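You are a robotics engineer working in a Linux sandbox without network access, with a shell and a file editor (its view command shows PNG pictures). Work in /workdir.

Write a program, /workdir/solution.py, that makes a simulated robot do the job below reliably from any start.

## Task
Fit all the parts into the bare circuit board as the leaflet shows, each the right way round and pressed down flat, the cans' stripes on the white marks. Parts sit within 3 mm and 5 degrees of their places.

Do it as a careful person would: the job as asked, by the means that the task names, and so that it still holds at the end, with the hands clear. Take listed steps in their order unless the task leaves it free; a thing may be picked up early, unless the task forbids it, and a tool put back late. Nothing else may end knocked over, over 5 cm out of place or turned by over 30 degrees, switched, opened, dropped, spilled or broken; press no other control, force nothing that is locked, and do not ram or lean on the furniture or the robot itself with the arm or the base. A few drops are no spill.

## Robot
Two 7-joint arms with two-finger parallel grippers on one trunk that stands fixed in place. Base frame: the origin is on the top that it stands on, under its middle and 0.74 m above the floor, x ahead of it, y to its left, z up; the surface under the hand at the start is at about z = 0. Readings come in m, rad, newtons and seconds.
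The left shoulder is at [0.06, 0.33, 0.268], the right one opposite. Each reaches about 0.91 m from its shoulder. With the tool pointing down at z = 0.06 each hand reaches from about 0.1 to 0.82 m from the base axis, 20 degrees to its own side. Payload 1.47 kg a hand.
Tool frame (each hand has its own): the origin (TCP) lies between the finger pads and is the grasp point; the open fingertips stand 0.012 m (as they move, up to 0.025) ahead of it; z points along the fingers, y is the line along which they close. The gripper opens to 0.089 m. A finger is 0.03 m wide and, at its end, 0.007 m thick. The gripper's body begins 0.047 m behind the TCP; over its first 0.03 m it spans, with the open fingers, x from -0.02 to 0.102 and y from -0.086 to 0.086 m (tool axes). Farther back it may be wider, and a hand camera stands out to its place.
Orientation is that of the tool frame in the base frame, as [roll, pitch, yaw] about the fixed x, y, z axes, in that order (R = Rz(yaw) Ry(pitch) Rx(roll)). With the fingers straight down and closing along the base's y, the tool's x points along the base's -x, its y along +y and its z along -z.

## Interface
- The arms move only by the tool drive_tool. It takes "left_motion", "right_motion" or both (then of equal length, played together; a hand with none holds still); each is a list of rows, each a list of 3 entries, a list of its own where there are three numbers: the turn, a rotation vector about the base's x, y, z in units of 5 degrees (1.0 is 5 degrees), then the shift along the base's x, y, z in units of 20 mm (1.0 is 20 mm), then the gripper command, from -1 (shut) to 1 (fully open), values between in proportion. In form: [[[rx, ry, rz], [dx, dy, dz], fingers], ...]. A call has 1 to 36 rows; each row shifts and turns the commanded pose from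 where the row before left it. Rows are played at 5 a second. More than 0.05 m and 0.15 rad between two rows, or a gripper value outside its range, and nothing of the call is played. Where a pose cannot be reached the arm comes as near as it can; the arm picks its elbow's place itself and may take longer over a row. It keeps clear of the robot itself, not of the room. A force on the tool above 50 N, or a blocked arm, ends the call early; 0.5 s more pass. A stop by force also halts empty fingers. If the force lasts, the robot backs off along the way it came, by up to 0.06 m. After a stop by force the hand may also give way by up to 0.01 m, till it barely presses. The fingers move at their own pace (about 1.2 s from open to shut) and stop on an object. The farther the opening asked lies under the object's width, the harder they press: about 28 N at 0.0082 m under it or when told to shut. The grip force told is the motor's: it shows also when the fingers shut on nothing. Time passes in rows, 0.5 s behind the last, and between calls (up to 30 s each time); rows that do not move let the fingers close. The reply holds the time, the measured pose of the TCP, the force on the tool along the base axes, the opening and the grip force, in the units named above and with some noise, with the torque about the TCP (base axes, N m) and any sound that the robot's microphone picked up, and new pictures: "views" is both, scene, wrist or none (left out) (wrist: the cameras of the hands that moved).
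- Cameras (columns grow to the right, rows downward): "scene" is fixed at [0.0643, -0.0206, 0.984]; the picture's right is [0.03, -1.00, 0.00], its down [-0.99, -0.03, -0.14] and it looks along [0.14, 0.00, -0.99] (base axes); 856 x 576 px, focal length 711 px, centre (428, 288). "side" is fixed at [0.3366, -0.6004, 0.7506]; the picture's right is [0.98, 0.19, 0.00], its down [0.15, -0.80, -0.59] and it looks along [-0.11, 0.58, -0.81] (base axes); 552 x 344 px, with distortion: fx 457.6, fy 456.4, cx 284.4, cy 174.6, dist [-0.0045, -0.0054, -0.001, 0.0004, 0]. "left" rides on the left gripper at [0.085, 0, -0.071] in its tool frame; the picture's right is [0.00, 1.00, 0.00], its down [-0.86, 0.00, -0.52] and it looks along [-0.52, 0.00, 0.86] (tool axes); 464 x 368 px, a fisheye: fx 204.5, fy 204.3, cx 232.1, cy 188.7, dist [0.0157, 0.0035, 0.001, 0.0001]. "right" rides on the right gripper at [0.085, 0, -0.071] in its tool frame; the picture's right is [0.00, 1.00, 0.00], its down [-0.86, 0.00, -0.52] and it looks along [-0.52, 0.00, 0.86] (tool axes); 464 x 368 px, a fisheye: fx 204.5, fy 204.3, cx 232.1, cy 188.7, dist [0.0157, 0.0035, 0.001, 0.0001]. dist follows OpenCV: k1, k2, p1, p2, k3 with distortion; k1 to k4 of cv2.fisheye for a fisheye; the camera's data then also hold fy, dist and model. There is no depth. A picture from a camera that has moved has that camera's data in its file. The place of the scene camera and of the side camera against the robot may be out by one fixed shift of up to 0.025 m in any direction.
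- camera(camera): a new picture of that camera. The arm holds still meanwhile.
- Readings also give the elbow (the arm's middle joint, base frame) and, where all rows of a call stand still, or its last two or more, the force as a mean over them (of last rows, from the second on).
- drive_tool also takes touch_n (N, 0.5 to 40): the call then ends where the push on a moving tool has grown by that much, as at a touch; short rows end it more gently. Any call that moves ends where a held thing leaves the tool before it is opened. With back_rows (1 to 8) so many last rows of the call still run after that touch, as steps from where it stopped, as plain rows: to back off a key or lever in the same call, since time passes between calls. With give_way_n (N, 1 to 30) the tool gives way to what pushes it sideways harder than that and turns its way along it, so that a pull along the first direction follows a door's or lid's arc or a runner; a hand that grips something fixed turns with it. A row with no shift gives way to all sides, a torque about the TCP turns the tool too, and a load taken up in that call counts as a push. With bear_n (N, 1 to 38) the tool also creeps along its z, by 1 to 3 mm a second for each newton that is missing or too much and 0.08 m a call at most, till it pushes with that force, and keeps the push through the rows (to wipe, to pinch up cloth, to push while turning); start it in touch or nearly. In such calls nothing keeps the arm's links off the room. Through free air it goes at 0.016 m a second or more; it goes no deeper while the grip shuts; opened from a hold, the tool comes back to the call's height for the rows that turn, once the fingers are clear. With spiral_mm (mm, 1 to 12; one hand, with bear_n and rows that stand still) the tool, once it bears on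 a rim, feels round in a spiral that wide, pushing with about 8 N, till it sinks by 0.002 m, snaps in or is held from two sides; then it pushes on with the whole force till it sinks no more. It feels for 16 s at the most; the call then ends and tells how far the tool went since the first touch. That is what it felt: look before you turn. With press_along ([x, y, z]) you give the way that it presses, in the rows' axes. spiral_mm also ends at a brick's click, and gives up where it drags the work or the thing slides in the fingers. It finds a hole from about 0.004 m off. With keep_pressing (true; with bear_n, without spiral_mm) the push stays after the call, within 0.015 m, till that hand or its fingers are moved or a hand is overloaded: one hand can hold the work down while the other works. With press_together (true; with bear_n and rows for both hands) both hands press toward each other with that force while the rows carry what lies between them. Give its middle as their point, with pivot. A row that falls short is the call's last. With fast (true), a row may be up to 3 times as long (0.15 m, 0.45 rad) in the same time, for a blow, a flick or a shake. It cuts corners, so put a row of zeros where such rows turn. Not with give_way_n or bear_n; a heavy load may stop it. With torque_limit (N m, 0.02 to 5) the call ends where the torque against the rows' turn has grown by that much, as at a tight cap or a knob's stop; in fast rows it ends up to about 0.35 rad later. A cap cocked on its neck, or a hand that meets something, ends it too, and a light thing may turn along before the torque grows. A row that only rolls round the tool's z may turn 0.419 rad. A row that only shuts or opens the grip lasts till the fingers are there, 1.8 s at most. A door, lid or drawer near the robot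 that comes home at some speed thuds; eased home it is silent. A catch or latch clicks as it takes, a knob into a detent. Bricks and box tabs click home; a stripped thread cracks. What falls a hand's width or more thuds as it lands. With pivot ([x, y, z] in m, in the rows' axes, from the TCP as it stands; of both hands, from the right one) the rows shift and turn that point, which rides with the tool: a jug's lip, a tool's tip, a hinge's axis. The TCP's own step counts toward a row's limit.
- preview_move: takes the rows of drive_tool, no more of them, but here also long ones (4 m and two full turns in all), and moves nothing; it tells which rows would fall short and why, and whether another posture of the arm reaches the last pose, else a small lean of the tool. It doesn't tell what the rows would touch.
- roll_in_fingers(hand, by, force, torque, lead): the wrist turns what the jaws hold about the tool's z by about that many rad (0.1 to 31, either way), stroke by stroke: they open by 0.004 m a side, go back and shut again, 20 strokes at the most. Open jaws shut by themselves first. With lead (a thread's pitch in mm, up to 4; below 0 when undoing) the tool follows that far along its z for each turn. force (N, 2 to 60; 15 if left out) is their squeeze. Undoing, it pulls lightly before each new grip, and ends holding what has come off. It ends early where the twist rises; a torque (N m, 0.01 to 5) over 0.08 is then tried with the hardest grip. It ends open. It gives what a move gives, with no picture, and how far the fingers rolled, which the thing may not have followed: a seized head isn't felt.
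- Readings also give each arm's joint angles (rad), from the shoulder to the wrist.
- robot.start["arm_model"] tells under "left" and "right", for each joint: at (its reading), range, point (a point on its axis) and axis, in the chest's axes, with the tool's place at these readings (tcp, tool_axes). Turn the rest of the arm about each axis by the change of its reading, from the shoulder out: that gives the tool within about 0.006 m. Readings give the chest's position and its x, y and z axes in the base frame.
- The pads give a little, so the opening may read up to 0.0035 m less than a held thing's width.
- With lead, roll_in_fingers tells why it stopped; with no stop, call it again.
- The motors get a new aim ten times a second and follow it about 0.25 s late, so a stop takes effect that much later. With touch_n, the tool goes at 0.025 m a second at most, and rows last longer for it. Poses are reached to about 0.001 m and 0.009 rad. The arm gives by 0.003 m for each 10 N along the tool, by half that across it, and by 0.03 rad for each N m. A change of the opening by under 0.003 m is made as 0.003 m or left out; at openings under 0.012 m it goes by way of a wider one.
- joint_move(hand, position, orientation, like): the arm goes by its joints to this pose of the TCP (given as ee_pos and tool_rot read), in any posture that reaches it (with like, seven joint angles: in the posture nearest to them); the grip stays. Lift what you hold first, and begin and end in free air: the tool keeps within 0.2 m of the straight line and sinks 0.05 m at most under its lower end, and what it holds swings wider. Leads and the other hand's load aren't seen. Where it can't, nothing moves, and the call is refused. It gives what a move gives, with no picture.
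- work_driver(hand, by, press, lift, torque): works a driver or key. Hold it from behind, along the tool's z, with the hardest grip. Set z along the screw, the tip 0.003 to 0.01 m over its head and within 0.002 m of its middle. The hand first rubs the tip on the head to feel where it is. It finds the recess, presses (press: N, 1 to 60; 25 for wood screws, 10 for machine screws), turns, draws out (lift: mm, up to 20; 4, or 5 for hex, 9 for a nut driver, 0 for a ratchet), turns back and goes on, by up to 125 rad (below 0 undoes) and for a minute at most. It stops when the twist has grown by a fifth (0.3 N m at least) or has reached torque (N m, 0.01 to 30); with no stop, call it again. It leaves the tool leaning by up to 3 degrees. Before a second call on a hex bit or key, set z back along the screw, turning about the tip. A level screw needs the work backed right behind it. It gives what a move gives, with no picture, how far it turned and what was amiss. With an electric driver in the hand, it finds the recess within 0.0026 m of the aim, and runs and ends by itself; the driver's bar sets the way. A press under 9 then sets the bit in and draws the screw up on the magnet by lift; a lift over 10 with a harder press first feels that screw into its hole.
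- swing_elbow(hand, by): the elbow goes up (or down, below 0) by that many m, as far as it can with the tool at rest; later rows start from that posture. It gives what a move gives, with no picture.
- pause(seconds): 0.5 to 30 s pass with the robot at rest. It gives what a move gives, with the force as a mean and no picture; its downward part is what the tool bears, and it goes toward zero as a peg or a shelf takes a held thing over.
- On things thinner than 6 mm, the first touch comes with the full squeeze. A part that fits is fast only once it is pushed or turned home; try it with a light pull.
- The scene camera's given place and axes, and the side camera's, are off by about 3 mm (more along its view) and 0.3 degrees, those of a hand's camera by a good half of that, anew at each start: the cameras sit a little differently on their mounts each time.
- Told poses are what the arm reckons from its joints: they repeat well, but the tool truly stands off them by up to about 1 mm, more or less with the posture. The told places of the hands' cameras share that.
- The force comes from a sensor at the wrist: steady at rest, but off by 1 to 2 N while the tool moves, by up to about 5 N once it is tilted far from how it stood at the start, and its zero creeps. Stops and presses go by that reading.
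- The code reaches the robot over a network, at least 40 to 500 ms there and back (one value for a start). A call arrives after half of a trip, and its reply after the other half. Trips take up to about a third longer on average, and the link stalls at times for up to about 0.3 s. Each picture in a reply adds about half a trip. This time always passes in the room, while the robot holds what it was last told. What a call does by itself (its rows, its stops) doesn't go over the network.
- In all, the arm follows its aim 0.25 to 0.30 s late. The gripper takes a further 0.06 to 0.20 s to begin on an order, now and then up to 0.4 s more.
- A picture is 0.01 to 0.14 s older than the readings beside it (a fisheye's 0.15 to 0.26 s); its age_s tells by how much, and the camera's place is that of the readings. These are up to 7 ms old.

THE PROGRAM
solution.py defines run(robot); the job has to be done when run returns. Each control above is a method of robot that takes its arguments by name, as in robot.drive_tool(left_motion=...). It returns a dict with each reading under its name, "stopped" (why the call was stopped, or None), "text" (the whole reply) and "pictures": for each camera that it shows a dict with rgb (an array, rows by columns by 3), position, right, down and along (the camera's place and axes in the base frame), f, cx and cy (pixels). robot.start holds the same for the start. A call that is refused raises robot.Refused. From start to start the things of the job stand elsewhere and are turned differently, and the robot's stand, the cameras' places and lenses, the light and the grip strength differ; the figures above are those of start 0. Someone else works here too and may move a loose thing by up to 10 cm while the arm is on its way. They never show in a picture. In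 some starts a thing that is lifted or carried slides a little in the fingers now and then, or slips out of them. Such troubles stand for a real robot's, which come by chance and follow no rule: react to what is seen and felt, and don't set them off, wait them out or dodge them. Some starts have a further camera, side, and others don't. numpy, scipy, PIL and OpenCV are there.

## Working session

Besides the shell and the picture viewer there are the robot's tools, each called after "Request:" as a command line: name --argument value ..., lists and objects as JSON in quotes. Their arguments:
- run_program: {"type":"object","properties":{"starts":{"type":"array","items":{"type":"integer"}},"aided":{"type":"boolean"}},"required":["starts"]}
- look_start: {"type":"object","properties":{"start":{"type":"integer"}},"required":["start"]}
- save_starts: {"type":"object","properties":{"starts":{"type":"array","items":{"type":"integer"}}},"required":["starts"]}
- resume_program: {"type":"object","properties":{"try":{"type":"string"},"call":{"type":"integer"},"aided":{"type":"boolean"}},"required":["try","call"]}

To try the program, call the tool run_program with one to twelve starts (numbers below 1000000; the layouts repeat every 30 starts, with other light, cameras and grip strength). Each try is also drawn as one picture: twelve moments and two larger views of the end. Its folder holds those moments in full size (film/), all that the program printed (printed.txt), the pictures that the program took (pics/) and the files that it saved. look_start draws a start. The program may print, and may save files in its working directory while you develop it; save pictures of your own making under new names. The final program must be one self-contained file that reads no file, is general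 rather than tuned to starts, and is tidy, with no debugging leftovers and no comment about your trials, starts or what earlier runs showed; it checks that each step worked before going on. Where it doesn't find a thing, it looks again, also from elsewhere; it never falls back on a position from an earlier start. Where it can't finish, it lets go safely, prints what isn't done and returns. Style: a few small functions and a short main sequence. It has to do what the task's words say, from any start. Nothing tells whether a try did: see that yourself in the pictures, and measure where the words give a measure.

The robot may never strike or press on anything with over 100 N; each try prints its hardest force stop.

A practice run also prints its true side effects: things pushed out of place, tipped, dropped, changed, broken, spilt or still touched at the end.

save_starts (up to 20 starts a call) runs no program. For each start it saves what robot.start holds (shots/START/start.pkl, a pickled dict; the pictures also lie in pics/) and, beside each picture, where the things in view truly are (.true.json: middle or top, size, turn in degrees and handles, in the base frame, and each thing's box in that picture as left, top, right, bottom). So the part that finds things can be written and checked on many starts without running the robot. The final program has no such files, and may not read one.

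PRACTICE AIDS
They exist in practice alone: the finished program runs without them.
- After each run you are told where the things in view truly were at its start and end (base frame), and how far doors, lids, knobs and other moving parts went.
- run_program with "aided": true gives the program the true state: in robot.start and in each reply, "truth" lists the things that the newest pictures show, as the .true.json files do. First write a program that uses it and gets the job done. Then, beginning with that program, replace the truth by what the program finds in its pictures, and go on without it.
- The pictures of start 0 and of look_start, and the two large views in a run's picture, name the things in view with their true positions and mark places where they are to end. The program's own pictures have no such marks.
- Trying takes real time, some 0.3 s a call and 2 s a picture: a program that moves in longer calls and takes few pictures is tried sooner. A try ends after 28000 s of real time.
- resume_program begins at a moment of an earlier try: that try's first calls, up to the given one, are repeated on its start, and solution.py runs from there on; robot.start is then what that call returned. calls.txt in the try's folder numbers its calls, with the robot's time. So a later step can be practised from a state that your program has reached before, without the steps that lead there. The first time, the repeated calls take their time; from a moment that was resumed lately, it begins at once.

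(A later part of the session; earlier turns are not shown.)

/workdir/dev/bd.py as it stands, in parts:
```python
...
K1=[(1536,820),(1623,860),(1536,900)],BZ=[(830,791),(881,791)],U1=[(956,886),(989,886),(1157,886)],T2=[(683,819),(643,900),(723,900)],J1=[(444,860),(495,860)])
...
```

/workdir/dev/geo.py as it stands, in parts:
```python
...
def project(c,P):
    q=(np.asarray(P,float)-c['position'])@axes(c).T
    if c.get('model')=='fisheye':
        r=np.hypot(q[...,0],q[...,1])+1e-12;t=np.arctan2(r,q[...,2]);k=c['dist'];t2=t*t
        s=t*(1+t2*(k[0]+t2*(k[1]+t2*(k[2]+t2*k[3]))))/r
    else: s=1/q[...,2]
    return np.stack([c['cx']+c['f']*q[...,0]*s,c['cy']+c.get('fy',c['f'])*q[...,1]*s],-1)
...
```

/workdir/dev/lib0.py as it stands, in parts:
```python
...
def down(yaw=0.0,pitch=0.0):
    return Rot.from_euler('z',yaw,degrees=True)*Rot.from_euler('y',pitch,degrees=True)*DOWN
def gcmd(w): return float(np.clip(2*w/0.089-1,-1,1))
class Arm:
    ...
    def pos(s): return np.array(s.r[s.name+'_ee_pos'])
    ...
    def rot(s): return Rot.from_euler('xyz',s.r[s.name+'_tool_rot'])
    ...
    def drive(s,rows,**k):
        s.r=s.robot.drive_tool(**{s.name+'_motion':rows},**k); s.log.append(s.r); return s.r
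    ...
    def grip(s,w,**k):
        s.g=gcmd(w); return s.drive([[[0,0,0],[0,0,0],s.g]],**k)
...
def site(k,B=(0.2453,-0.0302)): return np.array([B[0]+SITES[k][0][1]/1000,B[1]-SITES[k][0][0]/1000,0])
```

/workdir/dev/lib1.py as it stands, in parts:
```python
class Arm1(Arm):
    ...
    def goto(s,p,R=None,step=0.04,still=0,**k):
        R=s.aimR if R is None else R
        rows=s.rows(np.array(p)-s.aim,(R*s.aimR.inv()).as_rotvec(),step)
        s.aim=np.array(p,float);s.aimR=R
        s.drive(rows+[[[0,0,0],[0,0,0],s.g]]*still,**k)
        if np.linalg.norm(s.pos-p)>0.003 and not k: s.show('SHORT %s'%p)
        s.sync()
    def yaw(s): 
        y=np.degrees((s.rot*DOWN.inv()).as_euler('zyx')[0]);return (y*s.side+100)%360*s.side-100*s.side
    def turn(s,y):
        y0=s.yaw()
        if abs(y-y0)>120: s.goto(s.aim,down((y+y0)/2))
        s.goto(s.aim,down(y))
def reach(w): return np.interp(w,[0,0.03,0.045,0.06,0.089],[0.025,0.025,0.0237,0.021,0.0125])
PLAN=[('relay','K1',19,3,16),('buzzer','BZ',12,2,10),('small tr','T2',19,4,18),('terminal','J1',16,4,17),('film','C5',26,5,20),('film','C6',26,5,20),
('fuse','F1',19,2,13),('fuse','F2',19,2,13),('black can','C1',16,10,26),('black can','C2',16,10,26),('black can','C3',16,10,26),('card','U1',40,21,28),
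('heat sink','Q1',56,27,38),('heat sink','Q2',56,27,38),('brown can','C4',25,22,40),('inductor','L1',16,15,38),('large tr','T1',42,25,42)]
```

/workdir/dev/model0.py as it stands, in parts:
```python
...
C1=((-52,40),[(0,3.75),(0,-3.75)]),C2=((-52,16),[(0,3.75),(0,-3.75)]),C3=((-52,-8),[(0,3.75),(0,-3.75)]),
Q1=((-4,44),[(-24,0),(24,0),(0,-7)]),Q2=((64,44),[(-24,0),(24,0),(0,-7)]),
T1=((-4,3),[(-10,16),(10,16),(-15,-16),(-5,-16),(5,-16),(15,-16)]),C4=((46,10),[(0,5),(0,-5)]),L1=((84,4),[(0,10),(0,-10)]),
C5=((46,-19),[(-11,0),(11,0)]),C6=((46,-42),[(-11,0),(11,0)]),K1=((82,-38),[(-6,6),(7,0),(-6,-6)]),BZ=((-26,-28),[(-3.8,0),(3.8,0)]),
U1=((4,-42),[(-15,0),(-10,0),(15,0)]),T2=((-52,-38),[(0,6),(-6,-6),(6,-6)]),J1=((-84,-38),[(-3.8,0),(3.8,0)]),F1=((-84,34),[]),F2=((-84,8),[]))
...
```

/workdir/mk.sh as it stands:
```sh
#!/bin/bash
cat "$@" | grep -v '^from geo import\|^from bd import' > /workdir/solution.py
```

View /workdir/start0/pics/000_scene.png

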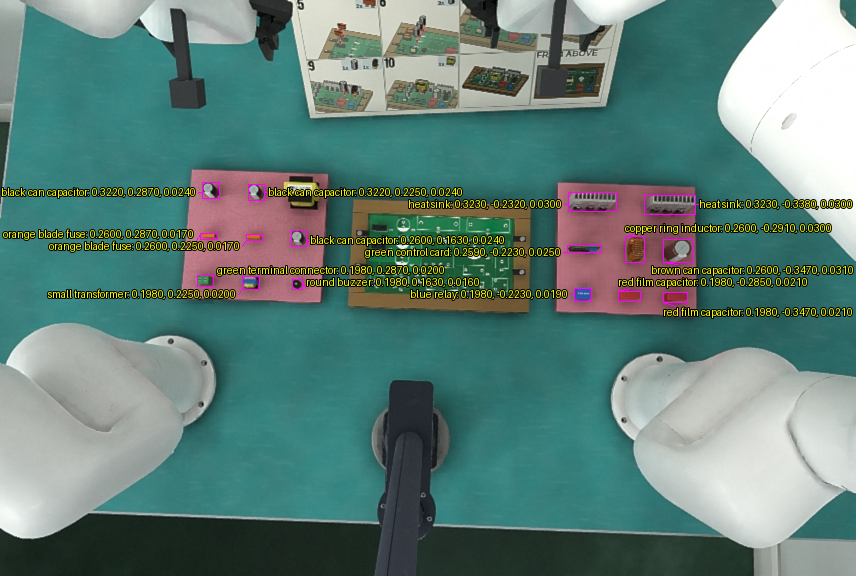

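```bash
cd /workdir
cat > dev/e10.py <<'EOF'
def run(robot):
    log=[];out=open('trace.txt','w');short=[]
    def P(*a): print(*a,file=out,flush=True)
    np.set_printoptions(precision=1,suppress=True,linewidth=200)
    L=Arm1(robot,'left',log);R=Arm1(robot,'right',log)
    for A in (L,R): A.show=lambda t,A=A:P(t,A.pos,A.r['stopped'])
    T=[(t['name'],t['centre']) for t in robot.start['truth']]+[('large tr',[0.322,0.160,0])]
    Z=np.array([0,0,1.0]);NOM={}
    ALL={'relay':[(.198,-.223)],'buzzer':[(.198,.163)],'small tr':[(.198,.225)],'terminal':[(.198,.287)],'film':[(.198,-.285),(.198,-.347)],'fuse':[(.26,.225),(.26,.287)],'black can':[(.26,.163),(.322,.225),(.322,.287)],'card':[(.2595,-.223)],'heat sink':[(.3225,-.232),(.3225,-.338)],'brown can':[(.26,-.347)],'inductor':[(.26,-.291)],'large tr':[(.322,.160)]}
    def park(A):
        A.goto([0.28,A.side*0.1,0.16]) if A.pos[2]<0.2 else None
        A.turn(0) if abs(A.yaw())>90 else None
        A.goto([0.33,A.side*0.25,0.30],down());A.goto([0.33,A.side*0.55,0.30],down(A.side*45))
    def enter(A):
        A.goto([0.33,A.side*0.25,0.28],down());A.goto([0.26,0,0.13],down())
    def snap(A,tag):
        r=A.snap(tag);r['arm']=A.name;r['read']={k:v for k,v in A.r.items() if k not in('pictures','truth','text')};A.r['truth']=r.get('truth',[])
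    def near(A,name,p):
        c=[t for t in A.r['truth'] if name in t['name']]
        return min(c,key=lambda t:np.linalg.norm(np.array(t['centre'])-p)) if c else None
    def rel(A,name,tag,q=None):
        t=near(A,name,A.pos-0.03*Z);A.r['stage']=tag;A.r['aim']=A.aim.copy();A.r['aimR']=A.aimR.as_quat();A.r['arm']=A.name
        ex=[l[:60] for l in A.r['text'].split('\n') if l.startswith('heard')]
        e=np.degrees((A.rot*down(A.y0).inv()).as_rotvec())
        P('  ',tag,'t%.0f'%A.r['time'],'' if q is None else ('d',(A.pos-q)*1000,'aim',(A.aim-q)*1000),'rot',e,t and ((np.array(t['centre'])-A.pos)*1000,t['yaw'],t['tilt']),'op %.1f'%(1000*A.r[A.name+'_opening']),'F',A.force,(A.r['stopped'] or '')[:60],ex)
        return t
    def step(A,p,Rr):
        rows=A.rows(p-A.aim,(Rr*A.aimR.inv()).as_rotvec(),0.004);A.aim=p.copy();A.aimR=Rr;A.drive(rows)
    def press(A,name,q,Rd,tag,test,floor):
        F0=A.force;inw=np.array([0.06,A.side*0.33,0])-A.pos*[1,1,0];inw/=np.linalg.norm(inw);F=np.zeros(3)
        for i in range(22):
            dz=0.0023
            lat=F*[1,1,0]*0.00012+(inw*0.2*dz if F[2]>2 else 0)
            if F[2]<2: lat*=0
            e=(Rd*A.rot.inv()).as_rotvec()*(0.7 if F[2]>2 else 0)
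            if F[2]>37: dz/=2
            step(A,A.aim-dz*Z+lat,Rot.from_rotvec(e)*A.aimR);F=A.force-F0
            rel(A,name,tag,q);d=A.pos[2]-q[2]
            if 'snap' in A.r['text']: return 'snap%.0f'%F[2]
            if test and F[2]>14 and d>0.0053: return 'miss'
            if d<-floor: return 'slid'
            if F[2]>43 or A.r['stopped']: return 'stuck'
        return 'long'
    def unload(A):
        if A.r['stopped']: A.aim=A.pos;A.aimR=A.rot
        step(A,A.pos,A.rot)
    cur=None;park(L);park(R)
    try:
      for A in (R,L):
        A.goto([0.33,A.side*0.25,0.28],down());A.goto([0.33,A.side*0.25,0.16]);snap(A,('survey',A.name))
        A.goto([0.30,-0.03,0.16]);snap(A,('survey','mid'))
        A.goto([0.26,-0.03,0.09])
        for y in (0,90,180):
            A.turn(y*A.side);snap(A,('cal',y*A.side))
        A.turn(0);A.bias=np.zeros(3)
        if A is R: park(R)
      cur=L
      for name,key,w,tip,h in PLAN:
        w/=1000;tip/=1000
        if key[0]=='Q':tip=0.022
        if key=='T1':tip=0.018
        p=np.array([*ALL[name].pop(0),0])
        def cost(A):
            d=np.hypot(p[0]-0.06,p[1]-A.side*0.33);return max(0,0.25-d)*3+max(0,d-0.62)+(0 if A is cur else 0.01)
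        A=min((L,R),key=cost)
        if A is not cur:
            if cur: park(cur)
            enter(A);cur=A
        flip=min(np.hypot(p[0]-0.1-0.06,abs(p[1])-0.33),1)<0.1 and p[0]<0.25
        y=A.y0=180*A.side if flip else 0
        P('=====',name,key,A.name,y)
        if abs(A.yaw()-y)>5: A.goto([0.26,0,0.13]);A.turn(y)
        A.g=gcmd(w+0.012)
        A.goto(p+0.10*Z+[0.04*(-1 if flip else 1),0,0],down(y));snap(A,(key,'above'))
        t=near(A,name,p)
        if t and (np.linalg.norm(np.array(t['centre'][:2])-p[:2])>0.002 or t['tilt']>2): P('MOVED',t);short.append(key+':MOVED');continue
        z=0.014+tip+reach(w)
        A.goto(p+0.10*Z);A.goto(p+z*Z,step=0.02)
        A.grip(0);t0=rel(A,name,'grip');off=A.pos-p;r0=t0 and np.array(t0['centre'])-A.pos;snap(A,(key,'grip'))
        A.goto(A.aim+0.012*Z,step=0.006);rel(A,name,'out');A.goto(p+0.125*Z);rel(A,name,'lifted')
        q=site(key,(0.245,-0.03))+off+(0.0058+(0.004 if key[0]=='F' else 0))*Z
        A.goto([q[0],q[1],0.125]);rel(A,name,'across');A.goto(q+0.018*Z,step=0.02);snap(A,(key,'over'));t=rel(A,name,'over')
        if A.r[A.name+'_opening']<w-0.004:
            P('LOST',t);short.append(key+':LOST');A.goto([q[0],q[1],0.125]);snap(A,(key,'lost'));continue
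        Rd=down(y);note=''
        if t and t0:
            s=np.array(t['centre'])-A.pos-r0;dy=t['yaw']-t0['yaw']
            if np.abs(s).max()>0.0016 or abs(dy)>2 or t['tilt']>2:
                note='SLIP%s,%.0f,%d'%(s*1000,dy,t['tilt']);P(note);q=q-s*(np.abs(s)>0.0016);Rd=down(y-dy)
        for n,o in enumerate([(0,0),(0,1),(0,-1),(1,0),(-1,0),(1,1),(-1,-1),(1,-1),(-1,1),(0,2),(0,-2),(2,0),(-2,0)]):
            o=np.array([*o,0])*0.00115
            A.goto(q+o+A.bias+0.0095*Z,Rd,step=0.01);rel(A,name,'start%d'%n,q)
            res=press(A,name,q,Rd,'in',True,min(tip-0.0005,0.004))
            unload(A);rel(A,name,'unl',q)
            if res!='miss': A.bias=np.clip(A.bias*0.5+o*[0.3,0.7,0],-0.001,0.001);break
            if n==0: snap(A,(key,'miss'))
            A.goto(A.pos+0.004*Z)
        xy=A.pos*[1,1,0]-off*[1,1,0]
        A.grip(w+0.006);rel(A,name,'open',q);note+=' %d%s'%(n,res)
        if res[:4] not in('snap','miss'):
            top=0.0198+h/1000+(0.004 if key[0]=='F' else 0);q2=xy+(top+0.025)*Z
            A.goto(q2+0.010*Z,down(y),step=0.015);A.grip(0);rel(A,name,'topstart',q2)
            res=press(A,name,q2,down(y),'top',False,0.005);unload(A);note+=' T'+res
        A.goto([A.pos[0],A.pos[1],0.125],down(y));t=near(A,name,q);P('  END',note,t and (t['centre'],t['yaw'],t['tilt']));short.append(key+':'+note.strip())
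      A.goto([0.30,-0.03,0.14],down());snap(A,('end','mid'))
      park(cur)
    finally:
      pickle.dump(log,open('log.pkl','wb'));print(' | '.join(short))
EOF
./mk.sh dev/lib0.py dev/model0.py dev/lib1.py dev/e10.py; python -c "import solution"
```

```text
(no output)
```

Request:
run_program --starts '[4,5,6,7,8,9]' --aided true

```text
start 4: the program ran to its end; ended at 873 s after 632 calls; force stops 1, the hardest at 50 N; side effects: none; picture: runs/014_start4/film.png
truly, at the start (base frame, m): round buzzer middle [0.198, 0.163, 0.016], turned -90.0 degrees; blue relay middle [0.198, -0.223, 0.019], turned -90.0 degrees; green terminal connector middle [0.198, 0.287, 0.02], turned -90.0 degrees; small transformer middle [0.198, 0.225, 0.02], turned -90.0 degrees; red film capacitor middle [0.198, -0.285, 0.021], turned -90.0 degrees; red film capacitor middle [0.198, -0.347, 0.021], turned -90.0 degrees; orange blade fuse middle [0.26, 0.287, 0.017], turned -90.0 degrees; orange blade fuse middle [0.26, 0.225, 0.017], turned -90.0 degrees; black can capacitor middle [0.322, 0.287, 0.024], turned -90.0 degrees; black can capacitor middle [0.322, 0.225, 0.024], turned -90.0 degrees; black can capacitor middle [0.26, 0.163, 0.024], turned -90.0 degrees; green control card middle [0.259, -0.223, 0.025], turned -90.0 degrees; heat sink middle [0.323, -0.232, 0.03], turned -90.0 degrees; heat sink middle [0.323, -0.338, 0.03], turned -90.0 degrees; copper ring inductor middle [0.26, -0.291, 0.03], turned -90.0 degrees; brown can capacitor middle [0.26, -0.347, 0.031], turned -90.0 degrees
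truly, at the end (base frame, m): 
K1:0snap20 | BZ:0snap5 | T2:0snap7 | J1:0snap4 | C5:0snap15 | C6:LOST | F1:12miss | F2:12miss | C1:0snap7 | C2:1snap7 | C3:0snap7 | U1:0snap9 | Q1:0snap17 | Q2:1stuck Tslid | C4:0snap5 | L1:0snap16 | T1:0snap13

start 5: the program ran to its end; ended at 770 s after 713 calls; force stops 1, the hardest at 50 N; side effects: none; picture: runs/014_start5/film.png
truly, at the start (base frame, m): round buzzer middle [0.198, 0.163, 0.016], turned -90.0 degrees; blue relay middle [0.198, -0.223, 0.019], turned -90.0 degrees; green terminal connector middle [0.198, 0.287, 0.02], turned -90.0 degrees; small transformer middle [0.198, 0.225, 0.02], turned -90.0 degrees; red film capacitor middle [0.198, -0.285, 0.021], turned -90.0 degrees; red film capacitor middle [0.198, -0.347, 0.021], turned -90.0 degrees; orange blade fuse middle [0.26, 0.287, 0.017], turned -90.0 degrees; orange blade fuse middle [0.26, 0.225, 0.017], turned -90.0 degrees; black can capacitor middle [0.322, 0.287, 0.024], turned -90.0 degrees; black can capacitor middle [0.322, 0.225, 0.024], turned -90.0 degrees; black can capacitor middle [0.26, 0.163, 0.024], turned -90.0 degrees; green control card middle [0.259, -0.223, 0.025], turned -90.0 degrees; heat sink middle [0.323, -0.232, 0.03], turned -90.0 degrees; heat sink middle [0.323, -0.338, 0.03], turned -90.0 degrees; copper ring inductor middle [0.26, -0.291, 0.03], turned -90.0 degrees; brown can capacitor middle [0.26, -0.347, 0.031], turned -90.0 degrees
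truly, at the end (base frame, m): round buzzer middle [0.217, -0.004, 0.022], turned -90.0 degrees; blue relay middle [0.207, -0.112, 0.025], turned -90.0 degrees; green terminal connector middle [0.207, 0.054, 0.027], turned -90.0 degrees; small transformer middle [0.207, 0.021, 0.027], turned -90.0 degrees; red film capacitor middle [0.226, -0.076, 0.027], turned -90.0 degrees; red film capacitor middle [0.198, -0.347, 0.021], turned -90.0 degrees; orange blade fuse middle [0.253, 0.055, 0.035], turned -90.0 degrees; orange blade fuse middle [0.321, 0.059, 0.022], turned -66.0 degrees; black can capacitor middle [0.237, 0.022, 0.03], turned -90.0 degrees; black can capacitor middle [0.261, 0.022, 0.03], turned -90.0 degrees; black can capacitor middle [0.285, 0.022, 0.03], turned -90.0 degrees; green control card middle [0.202, -0.034, 0.031], turned -90.0 degrees; heat sink middle [0.289, -0.026, 0.036], turned -90.0 degrees; heat sink middle [0.346, -0.091, 0.008], turned -90.0 degrees; copper ring inductor middle [0.249, -0.114, 0.036], turned -90.0 degrees; brown can capacitor middle [0.255, -0.076, 0.037], turned -90.0 degrees
K1:0snap26 | BZ:0snap8 | T2:0snap8 | J1:3snap6 | C5:0snap19 | C6:LOST | F1:12miss | F2:12miss | C1:0snap9 | C2:0snap10 | C3:2snap11 | U1:0snap11 | Q1:0snap19 | Q2:9stuck Tslid | C4:0snap7 | L1:0snap19 | T1:0snap22

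start 6: the program ran to its end; ended at 678 s after 618 calls; force stops 1, the hardest at 50 N; side effects: none; picture: runs/014_start6/film.png
truly, at the start (base frame, m): round buzzer middle [0.198, 0.163, 0.016], turned -90.0 degrees; blue relay middle [0.198, -0.223, 0.019], turned -90.0 degrees; green terminal connector middle [0.198, 0.287, 0.02], turned -90.0 degrees; small transformer middle [0.198, 0.225, 0.02], turned -90.0 degrees; red film capacitor middle [0.198, -0.285, 0.021], turned -90.0 degrees; red film capacitor middle [0.198, -0.347, 0.021], turned -90.0 degrees; orange blade fuse middle [0.26, 0.287, 0.017], turned -90.0 degrees; orange blade fuse middle [0.26, 0.225, 0.017], turned -90.0 degrees; black can capacitor middle [0.322, 0.287, 0.024], turned -90.0 degrees; black can capacitor middle [0.322, 0.225, 0.024], turned -90.0 degrees; black can capacitor middle [0.26, 0.163, 0.024], turned -90.0 degrees; green control card middle [0.259, -0.223, 0.025], turned -90.0 degrees; heat sink middle [0.323, -0.232, 0.03], turned -90.0 degrees; heat sink middle [0.323, -0.338, 0.03], turned -90.0 degrees; copper ring inductor middle [0.26, -0.291, 0.03], turned -90.0 degrees; brown can capacitor middle [0.26, -0.347, 0.031], turned -90.0 degrees
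truly, at the end (base frame, m): round buzzer middle [0.217, -0.004, 0.022], turned -90.0 degrees; blue relay middle [0.207, -0.112, 0.025], turned -90.0 degrees; green terminal connector middle [0.207, 0.054, 0.026], turned -90.0 degrees; small transformer middle [0.207, 0.021, 0.027], turned -90.0 degrees; red film capacitor middle [0.226, -0.076, 0.027], turned -90.0 degrees; red film capacitor middle [0.203, -0.076, 0.027], turned -90.0 degrees; orange blade fuse middle [0.253, 0.055, 0.038], turned -90.0 degrees; orange blade fuse middle [0.272, 0.056, 0.035], turned 33.0 degrees; black can capacitor middle [0.237, 0.022, 0.03], turned -90.0 degrees; black can capacitor middle [0.261, 0.022, 0.03], turned -90.0 degrees; black can capacitor middle [0.285, 0.022, 0.03], turned -90.0 degrees; green control card middle [0.202, -0.034, 0.032], turned -90.0 degrees; heat sink middle [0.289, -0.026, 0.036], turned -90.0 degrees; heat sink middle [0.363, -0.091, 0.008], turned -97.0 degrees; copper ring inductor middle [0.249, -0.114, 0.036], turned -90.0 degrees; brown can capacitor middle [0.255, -0.076, 0.038], turned -90.0 degrees
K1:0snap20 | BZ:0snap9 | T2:0snap6 | J1:0snap12 | C5:0snap11 | C6:0snap11 | F1:12miss | F2:12miss | C1:0snap10 | C2:0snap6 | C3:0snap6 | U1:0snap10 | Q1:0snap14 | Q2:1stuck Tslid | C4:0snap6 | L1:0snap16 | T1:0snap10

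start 7: the program ran to its end; ended at 927 s after 716 calls; force stops 1, the hardest at 50 N; side effects: none; picture: runs/014_start7/film.png
truly, at the start (base frame, m): round buzzer middle [0.198, 0.163, 0.016], turned -90.0 degrees; blue relay middle [0.198, -0.223, 0.019], turned -90.0 degrees; green terminal connector middle [0.198, 0.287, 0.02], turned -90.0 degrees; small transformer middle [0.198, 0.225, 0.02], turned -90.0 degrees; red film capacitor middle [0.198, -0.285, 0.021], turned -90.0 degrees; red film capacitor middle [0.198, -0.347, 0.021], turned -90.0 degrees; orange blade fuse middle [0.26, 0.287, 0.017], turned -90.0 degrees; orange blade fuse middle [0.26, 0.225, 0.017], turned -90.0 degrees; black can capacitor middle [0.322, 0.287, 0.024], turned -90.0 degrees; black can capacitor middle [0.322, 0.225, 0.024], turned -90.0 degrees; black can capacitor middle [0.26, 0.163, 0.024], turned -90.0 degrees; green control card middle [0.259, -0.223, 0.025], turned -90.0 degrees; heat sink middle [0.323, -0.232, 0.03], turned -90.0 degrees; heat sink middle [0.323, -0.338, 0.03], turned -90.0 degrees; copper ring inductor middle [0.26, -0.291, 0.03], turned -90.0 degrees; brown can capacitor middle [0.26, -0.347, 0.031], turned -90.0 degrees
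truly, at the end (base frame, m): round buzzer middle [0.217, -0.004, 0.022], turned -90.0 degrees; blue relay middle [0.207, -0.112, 0.025], turned -90.0 degrees; green terminal connector middle [0.207, 0.054, 0.026], turned -90.0 degrees; small transformer middle [0.207, 0.021, 0.027], turned -90.0 degrees; red film capacitor middle [0.226, -0.076, 0.027], turned -90.0 degrees; red film capacitor middle [0.198, -0.347, 0.021], turned -90.0 degrees; orange blade fuse middle [0.253, 0.055, 0.036], turned -90.0 degrees; orange blade fuse middle [0.269, 0.052, 0.026], turned -100.0 degrees; black can capacitor middle [0.237, 0.022, 0.03], turned -90.0 degrees; black can capacitor middle [0.261, 0.022, 0.03], turned -90.0 degrees; black can capacitor middle [0.285, 0.022, 0.03], turned -90.0 degrees; green control card middle [0.202, -0.034, 0.031], turned -90.0 degrees; heat sink middle [0.289, -0.026, 0.036], turned -90.0 degrees; heat sink middle [0.297, -0.092, 0.028], turned -98.0 degrees; copper ring inductor middle [0.249, -0.114, 0.036], turned -90.0 degrees; brown can capacitor middle [0.255, -0.076, 0.037], turned -90.0 degrees
K1:0snap22 | BZ:2snap10 | T2:0snap5 | J1:0snap7 | C5:0snap12 | C6:LOST | F1:12miss | F2:12miss | C1:0snap8 | C2:4snap8 | C3:0snap6 | U1:1snap9 | Q1:0snap26 | Q2:5stuck Tslid | C4:0snap6 | L1:0snap15 | T1:1snap20

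start 8: the program ran to its end; ended at 972 s after 720 calls; force stops 0; side effects: none; picture: runs/014_start8/film.png
truly, at the start (base frame, m): round buzzer middle [0.198, 0.163, 0.016], turned -90.0 degrees; blue relay middle [0.198, -0.223, 0.019], turned -90.0 degrees; green terminal connector middle [0.198, 0.287, 0.02], turned -90.0 degrees; small transformer middle [0.198, 0.225, 0.02], turned -90.0 degrees; red film capacitor middle [0.198, -0.285, 0.021], turned -90.0 degrees; red film capacitor middle [0.198, -0.347, 0.021], turned -90.0 degrees; orange blade fuse middle [0.26, 0.287, 0.017], turned -90.0 degrees; orange blade fuse middle [0.26, 0.225, 0.017], turned -90.0 degrees; black can capacitor middle [0.322, 0.287, 0.024], turned -90.0 degrees; black can capacitor middle [0.322, 0.225, 0.024], turned -90.0 degrees; black can capacitor middle [0.26, 0.163, 0.024], turned -90.0 degrees; green control card middle [0.259, -0.223, 0.025], turned -90.0 degrees; heat sink middle [0.323, -0.232, 0.03], turned -90.0 degrees; heat sink middle [0.323, -0.338, 0.03], turned -90.0 degrees; copper ring inductor middle [0.26, -0.291, 0.03], turned -90.0 degrees; brown can capacitor middle [0.26, -0.347, 0.031], turned -90.0 degrees
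truly, at the end (base frame, m): round buzzer middle [0.217, -0.004, 0.022], turned -90.0 degrees; blue relay middle [0.207, -0.112, 0.025], turned -90.0 degrees; green terminal connector middle [0.207, 0.054, 0.026], turned -90.0 degrees; small transformer middle [0.207, 0.021, 0.027], turned -90.0 degrees; red film capacitor middle [0.226, -0.076, 0.027], turned -90.0 degrees; red film capacitor middle [0.198, -0.347, 0.021], turned -90.0 degrees; orange blade fuse middle [0.267, 0.056, 0.029], turned 28.0 degrees; orange blade fuse middle [0.308, 0.061, 0.029], turned -19.0 degrees; black can capacitor middle [0.237, 0.022, 0.031], turned -90.0 degrees; black can capacitor middle [0.261, 0.022, 0.031], turned -90.0 degrees; black can capacitor middle [0.285, 0.022, 0.03], turned -90.0 degrees; green control card middle [0.202, -0.034, 0.031], turned -90.0 degrees; heat sink middle [0.289, -0.026, 0.036], turned -90.0 degrees; heat sink middle [0.366, -0.091, 0.008], turned -82.0 degrees; copper ring inductor middle [0.249, -0.114, 0.036], turned -90.0 degrees; brown can capacitor middle [0.255, -0.076, 0.038], turned -90.0 degrees
K1:0snap18 | BZ:1snap10 | T2:0snap6 | J1:0snap8 | C5:0snap13 | C6:LOST | F1:12miss | F2:12miss | C1:0snap8 | C2:0snap6 | C3:1snap7 | U1:2snap9 | Q1:0snap16 | Q2:12miss | C4:0snap8 | L1:1snap13 | T1:0snap12

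start 9: the program ran to its end; ended at 728 s after 714 calls; force stops 0; side effects: none; picture: runs/014_start9/film.png
truly, at the start (base frame, m): round buzzer middle [0.198, 0.163, 0.016], turned -90.0 degrees; blue relay middle [0.198, -0.223, 0.019], turned -90.0 degrees; green terminal connector middle [0.198, 0.287, 0.02], turned -90.0 degrees; small transformer middle [0.198, 0.225, 0.02], turned -90.0 degrees; red film capacitor middle [0.198, -0.285, 0.021], turned -90.0 degrees; red film capacitor middle [0.198, -0.347, 0.021], turned -90.0 degrees; orange blade fuse middle [0.26, 0.287, 0.017], turned -90.0 degrees; orange blade fuse middle [0.26, 0.225, 0.017], turned -90.0 degrees; black can capacitor middle [0.322, 0.287, 0.024], turned -90.0 degrees; black can capacitor middle [0.322, 0.225, 0.024], turned -90.0 degrees; black can capacitor middle [0.26, 0.163, 0.024], turned -90.0 degrees; green control card middle [0.259, -0.223, 0.025], turned -90.0 degrees; heat sink middle [0.323, -0.232, 0.03], turned -90.0 degrees; heat sink middle [0.323, -0.338, 0.03], turned -90.0 degrees; copper ring inductor middle [0.26, -0.291, 0.03], turned -90.0 degrees; brown can capacitor middle [0.26, -0.347, 0.031], turned -90.0 degrees
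truly, at the end (base frame, m): round buzzer middle [0.217, -0.004, 0.022], turned -90.0 degrees; blue relay middle [0.207, -0.112, 0.025], turned -90.0 degrees; green terminal connector middle [0.207, 0.054, 0.026], turned -90.0 degrees; small transformer middle [0.207, 0.021, 0.027], turned -90.0 degrees; red film capacitor middle [0.226, -0.076, 0.027], turned -90.0 degrees; red film capacitor middle [0.198, -0.347, 0.021], turned -90.0 degrees; orange blade fuse middle [0.269, 0.055, 0.026], turned -106.0 degrees; orange blade fuse middle [0.305, 0.054, 0.022], turned -93.0 degrees; black can capacitor middle [0.237, 0.022, 0.03], turned -90.0 degrees; black can capacitor middle [0.261, 0.022, 0.031], turned -90.0 degrees; black can capacitor middle [0.285, 0.022, 0.031], turned -90.0 degrees; green control card middle [0.202, -0.034, 0.031], turned -90.0 degrees; heat sink middle [0.289, -0.026, 0.036], turned -90.0 degrees; heat sink middle [0.366, -0.102, 0.008], turned -90.0 degrees; copper ring inductor middle [0.249, -0.114, 0.036], turned -90.0 degrees; brown can capacitor middle [0.255, -0.076, 0.037], turned -90.0 degrees
K1:0snap17 | BZ:0snap7 | T2:0snap9 | J1:0snap6 | C5:3snap10 | C6:LOST | F1:12miss | F2:12miss | C1:0snap7 | C2:1snap4 | C3:0snap7 | U1:1snap8 | Q1:0snap12 | Q2:12miss | C4:0snap6 | L1:0snap18 | T1:0snap10
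```

```bash
cd /workdir; f=runs/014_start5/trace.txt; c(){ sed -e 's/array//g' -e 's/  */ /g' -e "s/[()']//g" | cut -c1-190; }; awk '/=====/{p=($0~/K1|C6/)} p' $f | c; awk '/=====/{p=($0~/F1/)} p' $f | head -22 | c;  awk '/=====/{p=($0~/Q2/)} p' runs/014_start6/trace.txt | head -42 | c
```

```text
===== relay K1 left 0
 grip t65 rot [ 0.2 0.2 -0.2] [ 0. , 1. , -23.3], -90.0, 1 op 19.2 F [-0.4 0.2 2.6] []
 out t66 rot [ 0.2 0.2 -0.2] [ -0.2, 0.9, -23.1], -90.0, 1 op 19.2 F [ 0. -0.5 0. ] []
 lifted t67 rot [ 0.2 0.1 -0.3] [ 0.4, 1.2, -23.7], -90.0, 1 op 19.2 F [ 0. -0.2 -0.1] []
 across t68 rot [ 0.1 0.2 -0.2] [ -0.3, 1. , -22.9], -90.0, 1 op 19.2 F [ 0.2 -0.3 0.2] []
 over t70 rot [ 0.2 0.1 -0.2] [ -0.5, 1. , -22.9], -90.0, 1 op 19.2 F [ 0. -0.3 -0.3] []
 start0 t71 d, [-0.1, 0. , 9.5], aim, [0. , 0. , 9.5] rot [ 0.2 0.2 -0.2] [ 0.1, 1. , -23.6], -90.0, 1 op 19.2 F [-0.1 -0.1 0. ] []
 in t72 d, [ 0.2, -0.6, 7.8], aim, [0. , 0. , 7.2] rot [ 0.1 0.1 -0.2] [ -0.2, 0.6, -23.9], -90.0, 1 op 19.2 F [ 0.4 -1.3 0.7] []
 in t73 d, [ 0.2, -0.7, 6.3], aim, [0. , 0. , 4.9] rot [ 0.2 0.2 -0.2] [ -0.2, 0.7, -23.4], -90.0, 1 op 19.2 F [-0.5 0.3 4.5] []
 in t74 d, [ 0.2, -0.6, 5.9], aim, [-0.2, 0.5, 2.6] rot [ 0.1 0.2 -0.2] [ -0.2, 0.6, -23. ], -90.0, 1 op 19.2 F [-1. 0.6 7.1] []
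 in t74 d, [-0.2, -0.6, 5.5], aim, [-0.4, 1. , 0.3] rot [-0.1 -0.3 0.2] [ 0.2, 0.6, -23.6], -90.0, 1 op 19.2 F [-0.3 2.4 11.1] []
 in t75 d, [ 0.1, -0.4, 5.1], aim, [-0.6, 1.7, -2. ] rot [-0.2 0.2 0.2] [ -0.1, 0.4, -23.2], -90.0, 1 op 19.2 F [-0.6 2.6 15. ] []
 in t76 d, [ 0.3, -0.5, 3.9], aim, [-0.8, 2.5, -4.3] rot [-0.2 0.3 0.1] [ -0.3, 0.5, -23. ], -90.0, 1 op 19.2 F [-1.5 3.7 18.6] []
 in t77 d, [-0.1, -0.5, 3.7], aim, [-1.1, 3.4, -6.6] rot [-0.2 -0.3 0.1] [ 0.1, 0.5, -23.8], -90.0, 1 op 19.2 F [-0.8 3.3 21.5] []
 in t78 d, [ 0. , -0.5, 3. ], aim, [-1.4, 4.2, -8.9] rot [-0.4 -0.3 0.1] [ 0. , 0.5, -23.1], -90.0, 1 op 18.7 F [-1.3 3.4 26. ] []
 in t78 d, [ 0.2, -0.7, 2.5], aim, [ -1.7, 5.1, -11.2] rot [-0.1 0.2 -0.1] [ -0.2, 0.7, -22.6], -90.0, 0 op 18.7 F [-2.3 2.8 28.7] []
 in t79 d, [-0.1, -0.5, -0.4], aim, [ -2.1, 5.9, -13.5] rot [-0.4 0.1 -0.1] [ 0.1, 0.5, -22.7], -90.0, 0 op 18.7 F [-0.2 0.5 25.7] [heard: snap]
 unl t81 d, [-0.1, -0.5, -0.4], aim, [-0.1, -0.5, -0.4] rot [-0.4 0.1 -0.1] [ 0.1, 0.5, -22.7], -90.0, 0 op 18.7 F [ 0.6 -0.1 0.4] []
 open t82 d, [ 0.2, 0. , -0.9], aim, [-0.1, -0.5, -0.4] rot [-0.2 0.1 0.1] [ -0.2, 0. , -22.2], -90.0, 1 op 24.8 F [ 0.9 2.3 -1.2] []
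 END 0snap26 [0.207, -0.112, 0.025], -90.0, 1
===== film C6 left 180
SHORT [ 0.2 -0.3 0.1] [ 0.2 -0.3 0.1] None
SHORT [ 0.2 -0.3 0.1] [ 0.2 -0.3 0.1] None
SHORT [ 0.2 -0.3 0. ] [ 0.2 -0.3 0.1] None
 grip t238 rot [ 0.2 -0.1 0. ] [ 21.8, -67. , -85.9], -90.0, 0 op 0.0 F [ 0.5 0.4 -0.3] []
 out t239 rot [ 0.2 -0.2 0. ] [ 21.8, -66.9, -97.9], -90.0, 0 op 0.0 F [ 0.2 -0.1 -0.3] []
SHORT [ 0.2 -0.3 0.1] [ 0.2 -0.3 0.1] None
 lifted t240 rot [ 0.2 -0.1 0. ] [ 21.6, -65.4, -97.7], -90.0, 0 op 0.0 F [ 0.6 0.2 -0.3] []
 across t242 rot [-0.1 -0.1 -0. ] [ 45.4, -67.8, -97.8], -90.0, 0 op 0.0 F [ 0.3 0. -0.2] []
 over t243 rot [ 0.2 -0.1 0. ] [ 44.3, -67.7, -103. ], -90.0, 0 op 0.0 F [ 0.2 0.1 -0.2] []
LOST {name: red film capacitor, centre: [0.226, -0.076, 0.027], size: [0.026, 0.011, 0.026], yaw: -90.0, tilt: 0, foot_top_z: [0.014, 0.04]}
===== fuse F1 right 0
 grip t269 rot [-0.1 -0.1 0. ] [ 0.6, 0.7, -23.4], -90.0, 0 op 18.7 F [-0.7 1. -0.3] []
 out t270 rot [-0.1 -0.1 0. ] [ 0.4, 0. , -23.1], -90.0, 0 op 18.7 F [-0.6 0.7 -0.2] []
 lifted t272 rot [-0.3 -0. 0. ] [ 0.4, 0.5, -23. ], -90.0, 0 op 18.7 F [-0.3 0.7 -0.1] []
 across t273 rot [-0.2 -0. 0. ] [ 0.3, 0.6, -23.1], -90.0, 0 op 18.7 F [-0.4 0.7 -0.4] []
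 over t274 rot [-0.2 -0.1 0. ] [ 0.2, 0.5, -23.2], -90.0, 0 op 18.7 F [-0.5 0.9 -0.4] []
 start0 t275 d, [-0.6, 0.9, 10.8], aim, [ 0.1, 0.2, 10.1] rot [-0.1 -0. 0. ] [ 1.2, -0.2, -23. ], -90.0, 2 op 18.7 F [-2. 1.6 1.2] []
 in t276 d, [-0.5, 0.9, 10.5], aim, [0.1, 0.2, 7.8] rot [-0.1 -0. 0. ] [ 1.1, -0.2, -22.7], -90.0, 2 op 18.7 F [-3. -0.9 6.8] []
 in t277 d, [-0.5, 0.9, 10.5], aim, [-0.2, -0.5, 5.5] rot [-0. 0. -0.] [ 1.1, -0.2, -22.7], -90.0, 2 op 18.7 F [-3.8 -1.2 11.1] []
 in t278 d, [-0.5, 0.8, 10.5], aim, [-0.7, -1.2, 3.2] rot [ 0.1 0.1 -0. ] [ 1.1, -0.1, -22.7], -90.0, 2 op 18.7 F [-4.6 -1.1 14.9] []
 in t279 d, [-0.4, 0.8, 10.4], aim, [-1.2, -2. , 0.9] rot [ 0.3 0.1 -0.1] [ 1. , 0.9, -22.6], -90.0, 2 op 18.7 F [-4.5 -4. 21.5] []
 unl t280 d, [-0.4, 0.8, 10.4], aim, [-0.4, 0.8, 10.4] rot [ 0.3 0.1 -0.1] [ 1. , -0.1, -22.6], -90.0, 2 op 18.7 F [-1.5 2.1 0.3] []
 start1 t282 d, [ 0.3, 1.7, 10.5], aim, [0.3, 1.1, 9.8] rot [-0.1 0. -0.1] [ 0.3, 0. , -22.7], -90.0, 2 op 18.7 F [-1. 0.2 2.6] []
 in t282 d, [ 1.1, 2.7, 10.3], aim, [0.3, 1.1, 7.5] rot [-0.1 0.1 -0.1] [ 0.5, 0. , -22.5], -90.0, 2 op 18.7 F [-1.6 -0.8 6.6] []
 in t283 d, [ 1.1, 2.8, 10.3], aim, [0. , 0.6, 5.2] rot [ 0.2 -0.1 -0.2] [ 0.5, -0.1, -22.5], -90.0, 2 op 18.7 F [-1.6 -1.2 12.5] []
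 in t284 d, [ 1.1, 2.8, 10.3], aim, [-0.3, 0.1, 2.9] rot [ 0.2 -0.1 -0.2] [ 0.5, -0.1, -22.5], -90.0, 2 op 18.7 F [-2.8 -3.3 17.2] []
 unl t285 d, [ 1.1, 2.9, 10.3], aim, [ 1.1, 2.8, 10.3] rot [ 0. -0. -0.1] [ 0.5, -0.2, -22.5], -90.0, 2 op 18.7 F [-0.8 0.7 0.7] []
 start2 t287 d, [ 0.7, 0. , 10.4], aim, [ 0.3, -0.7, 9.7] rot [ 0.2 -0. -0.1] [ -0.1, 0.7, -22.6], -90.0, 3 op 18.7 F [-0.8 3.1 1.7] []
 in t288 d, [ 0.6, -0.6, 9.7], aim, [ 0.3, -0.7, 7.4] rot [ 0.2 -0. -0.1] [ 0. , 0.3, -22.9], -90.0, 3 op 18.7 F [-1.2 2. 5.3] []
 in t289 d, [ 0.5, -0.3, 9.1], aim, [ 0.1, -1.2, 5.1] rot [-0.1 0.1 -0.1] [ 0.1, 0. , -23.3], -90.0, 3 op 18.7 F [-1.6 1.1 8.6] []
 in t290 d, [ 0.4, -0.3, 8.9], aim, [-0.3, -1.9, 2.8] rot [ 0. -0. -0.1] [ 0.2, 0. , -23.1], -90.0, 3 op 18.7 F [-0.9 0.6 12. ] []
 in t290 d, [ 0.7, -0.4, 7.9], aim, [-0.5, -2.6, 0.5] rot [ 0. -0. -0.1] [ -0.1, 0.1, -23.1], -90.0, 3 op 18.7 F [-2. -1.3 16.7] []
===== heat sink Q2 right 0
 grip t569 rot [-0.1 0.2 0.1] [ 0.4, 0.2, -27.3], -90.0, 0 op 56.1 F [-0.4 0.2 0.7] []
 out t570 rot [-0.1 0.1 0.1] [ 0.5, 0.4, -27.5], -90.0, 0 op 56.1 F [0. 0.1 0.6] []
 lifted t571 rot [-0.1 0.2 0.2] [ 0.9, 0.1, -28. ], -90.0, 0 op 56.1 F [-0.2 -0.2 0.1] []
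 across t573 rot [-0.1 0.2 0.2] [ 0.5, 0.2, -27. ], -90.0, 0 op 56.1 F [-0.2 0. 0.4] []
 over t575 rot [-0.1 0.2 0.1] [ 0.4, 0.3, -27.3], -90.0, 0 op 56.1 F [-0.4 0. 0.5] []
 start0 t576 d, [ 0.2, -0.1, 9.6], aim, [0. , 0. , 9.5] rot [-0. 0.2 0.1] [ -0.3, 0.3, -27.7], -90.0, 0 op 56.1 F [-1.5 -2.3 4.9] []
 in t576 d, [ 0.1, -0.2, 9.4], aim, [0. , 0. , 7.2] rot [0.3 0.1 0.1] [ -0.2, 0.4, -27.5], -90.0, 0 op 56.1 F [-0.2 -3. 6.6] []
 in t577 d, [ 0.6, -0.4, 9.1], aim, [0. , 0. , 4.9] rot [0.7 0.1 0.3] [ 0.3, 0.6, -27.2], -90.0, 1 op 56.1 F [-2.5 -6.8 13.6] []
 in t578 d, [ 0.6, -0.5, 8.8], aim, [-0.4, -0.9, 2.6] rot [ 1. -0.1 0.3] [ 0.3, 0.7, -27.9], -90.0, 1 op 56.1 F [-4.7 -7.6 19.3] []
 unl t579 d, [ 0.3, -0.5, 8.9], aim, [ 0.6, -0.5, 8.8] rot [ 0.9 -0.1 0.3] [ -0.4, 0.7, -28. ], -90.0, 1 op 56.1 F [-1. -0.2 1.6] []
 start1 t581 d, [-0.1, 1.6, 10.1], aim, [0. , 1.1, 9.5] rot [ 0.1 -0.1 0.2] [ 0. , -0.4, -27.2], -90.0, 0 op 56.1 F [-0.5 0. 0.5] []
 in t582 d, [0.8, 1. , 9.1], aim, [0. , 1.1, 7.2] rot [ 0.4 0.1 -0.1] [ 0.1, 0.2, -27.2], -90.0, 1 op 56.1 F [ 0. -0.2 0.8] stopped in row 1 right hand: the force on the tool passed []
 unl t582 d, [0.6, 1. , 9.2], aim, [0.8, 1. , 9.1] rot [0.4 0. 0. ] [ 0.3, 0.2, -27.3], -90.0, 1 op 56.1 F [-0.4 -0.1 0.6] []
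 open t584 d, [0.6, 1. , 9.2], aim, [0.8, 1. , 9.1] rot [0.4 0. 0. ] [ -0.7, 67.2, -36.3], -90.0, 1 op 62.5 F [-0.3 0. 0.8] []
 topstart t586 d, [-0.1, -0.3, 10.3], aim, [ 0., 0., 10.] rot [-0. -0.1 0. ] [ -0.5, 67.3, -57.1], -90.0, 1 op 0.0 F [-0.3 0.2 0.9] []
 top t587 d, [0. , 0. , 8.2], aim, [0. , 0. , 7.7] rot [-0.1 -0.1 0.1] [ -0.6, 67. , -55. ], -90.0, 1 op 0.0 F [-0.2 0.2 0.7] []
 top t588 d, [ 0.3, -0.2, 5.6], aim, [0. , 0. , 5.4] rot [-0.1 -0.1 0.1] [ -0.9, 67.2, -52.4], -90.0, 1 op 0.0 F [-0.3 0.1 0.8] []
 top t589 d, [-0.3, -0.3, 3.3], aim, [0. , 0. , 3.1] rot [-0.1 -0.1 0. ] [ -0.3, 67.3, -50.1], -90.0, 1 op 0.0 F [-0.3 -0.1 0.7] []
 top t590 d, [-0.1, -0.2, 1.4], aim, [0. , 0. , 0.8] rot [-0. -0.1 0. ] [ -0.5, 67.2, -48.2], -90.0, 1 op 0.0 F [-0.3 -0.2 0.8] []
 top t590 d, [ 0. , -0.3, -1.1], aim, [ 0. , 0. , -1.5] rot [-0.1 -0.1 0. ] [ -0.6, 67.3, -45.7], -90.0, 1 op 0.0 F [-0.2 0.2 0.8] []
 top t591 d, [-0.1, 0.1, -3.6], aim, [ 0. , 0. , -3.8] rot [-0.1 -0.2 0. ] [ -0.5, 66.9, -43.2], -90.0, 1 op 0.0 F [-0.3 -0.1 0.9] []
 top t592 d, [-0.2, -0.2, -5.7], aim, [ 0. , 0. , -6.1] rot [-0.1 -0.1 0. ] [ -0.4, 67.2, -41.1], -90.0, 1 op 0.0 F [-0.4 0. 0.7] []
 END 1stuck Tslid [0.289, -0.026, 0.036], -90.0, 1
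```

```bash
cd /workdir
cat > dev/crops.py <<'EOF'
import pickle,sys,numpy as np,cv2
sys.path.insert(0,'dev')
from geo import *
SRC=dict(K1=(.198,-.223),BZ=(.198,.163),T2=(.198,.225),J1=(.198,.287),C5=(.198,-.285),C6=(.198,-.347),F1=(.26,.225),F2=(.26,.287),C1=(.26,.163),C2=(.322,.225),C3=(.322,.287),U1=(.26,-.223),Q1=(.322,-.232),Q2=(.322,-.338),C4=(.26,-.347),L1=(.26,-.291),T1=(.322,.16))
def pics(run):
    return [r for r in pickle.load(open('runs/%s/log.pkl'%run,'rb')) if r.get('tag') and r.get('pictures')]
def crop(c,P,half,n=300):
    d=np.array(P)-c['position'];D=np.linalg.norm(d);d/=D
    rt=np.cross(d,-np.array(c['down']))*1.0;rt/=np.linalg.norm(rt);dn=np.cross(d,rt)
    g=np.linspace(-half,half,n);U,V=np.meshgrid(g,g)
    uv=project(c,np.array(P)+U[...,None]*rt+V[...,None]*dn).astype(np.float32)
    return cv2.remap(c['rgb'],uv[...,0],uv[...,1],cv2.INTER_LANCZOS4)
def sheet(ims,cols,f):
    n=ims[0].shape[0];m=ims[0].shape[1];rows=-(-len(ims)//cols);M=np.zeros((rows*n,cols*m,3),np.uint8)
    for k,i in enumerate(ims): M[k//cols*n:k//cols*n+n,k%cols*m:k%cols*m+m]=i
    cv2.imwrite(f,M[...,::-1])
EOF
python - <<'EOF'
import sys;sys.path.insert(0,'dev')
from crops import *
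for s in range(4,10):
    L=pics('014_start%d'%s)
    r=L[0];c=list(r['pictures'].values())[0];g=cv2.cvtColor(c['rgb'],cv2.COLOR_RGB2GRAY).astype(float)
    print(s,len(L),g.mean().round(),[ (r['arm'],cv2.Laplacian(cv2.GaussianBlur(list(r['pictures'].values())[0]['rgb'][...,1].astype(float),(0,0),0.7),cv2.CV_64F).std().round(2)) for r in L if r['tag']==('cal',0)])
ims=[]
for s in range(4,10):
    L=pics('014_start%d'%s)
    for t in [('survey','left'),('survey','right')]:
        ims+=[list(r['pictures'].values())[0]['rgb'] for r in L if r['tag']==t]
sheet(ims,4,'v/a.png')
EOF
```

```text
4 67 89.0 [('right', np.float64(9.79)), ('left', np.float64(7.9))]
5 68 101.0 [('right', np.float64(7.28)), ('left', np.float64(8.73))]
6 65 88.0 [('right', np.float64(9.3)), ('left', np.float64(6.29))]
7 70 92.0 [('right', np.float64(5.49)), ('left', np.float64(8.72))]
8 70 105.0 [('right', np.float64(6.62)), ('left', np.float64(10.09))]
9 69 87.0 [('right', np.float64(8.61)), ('left', np.float64(7.38))]
```

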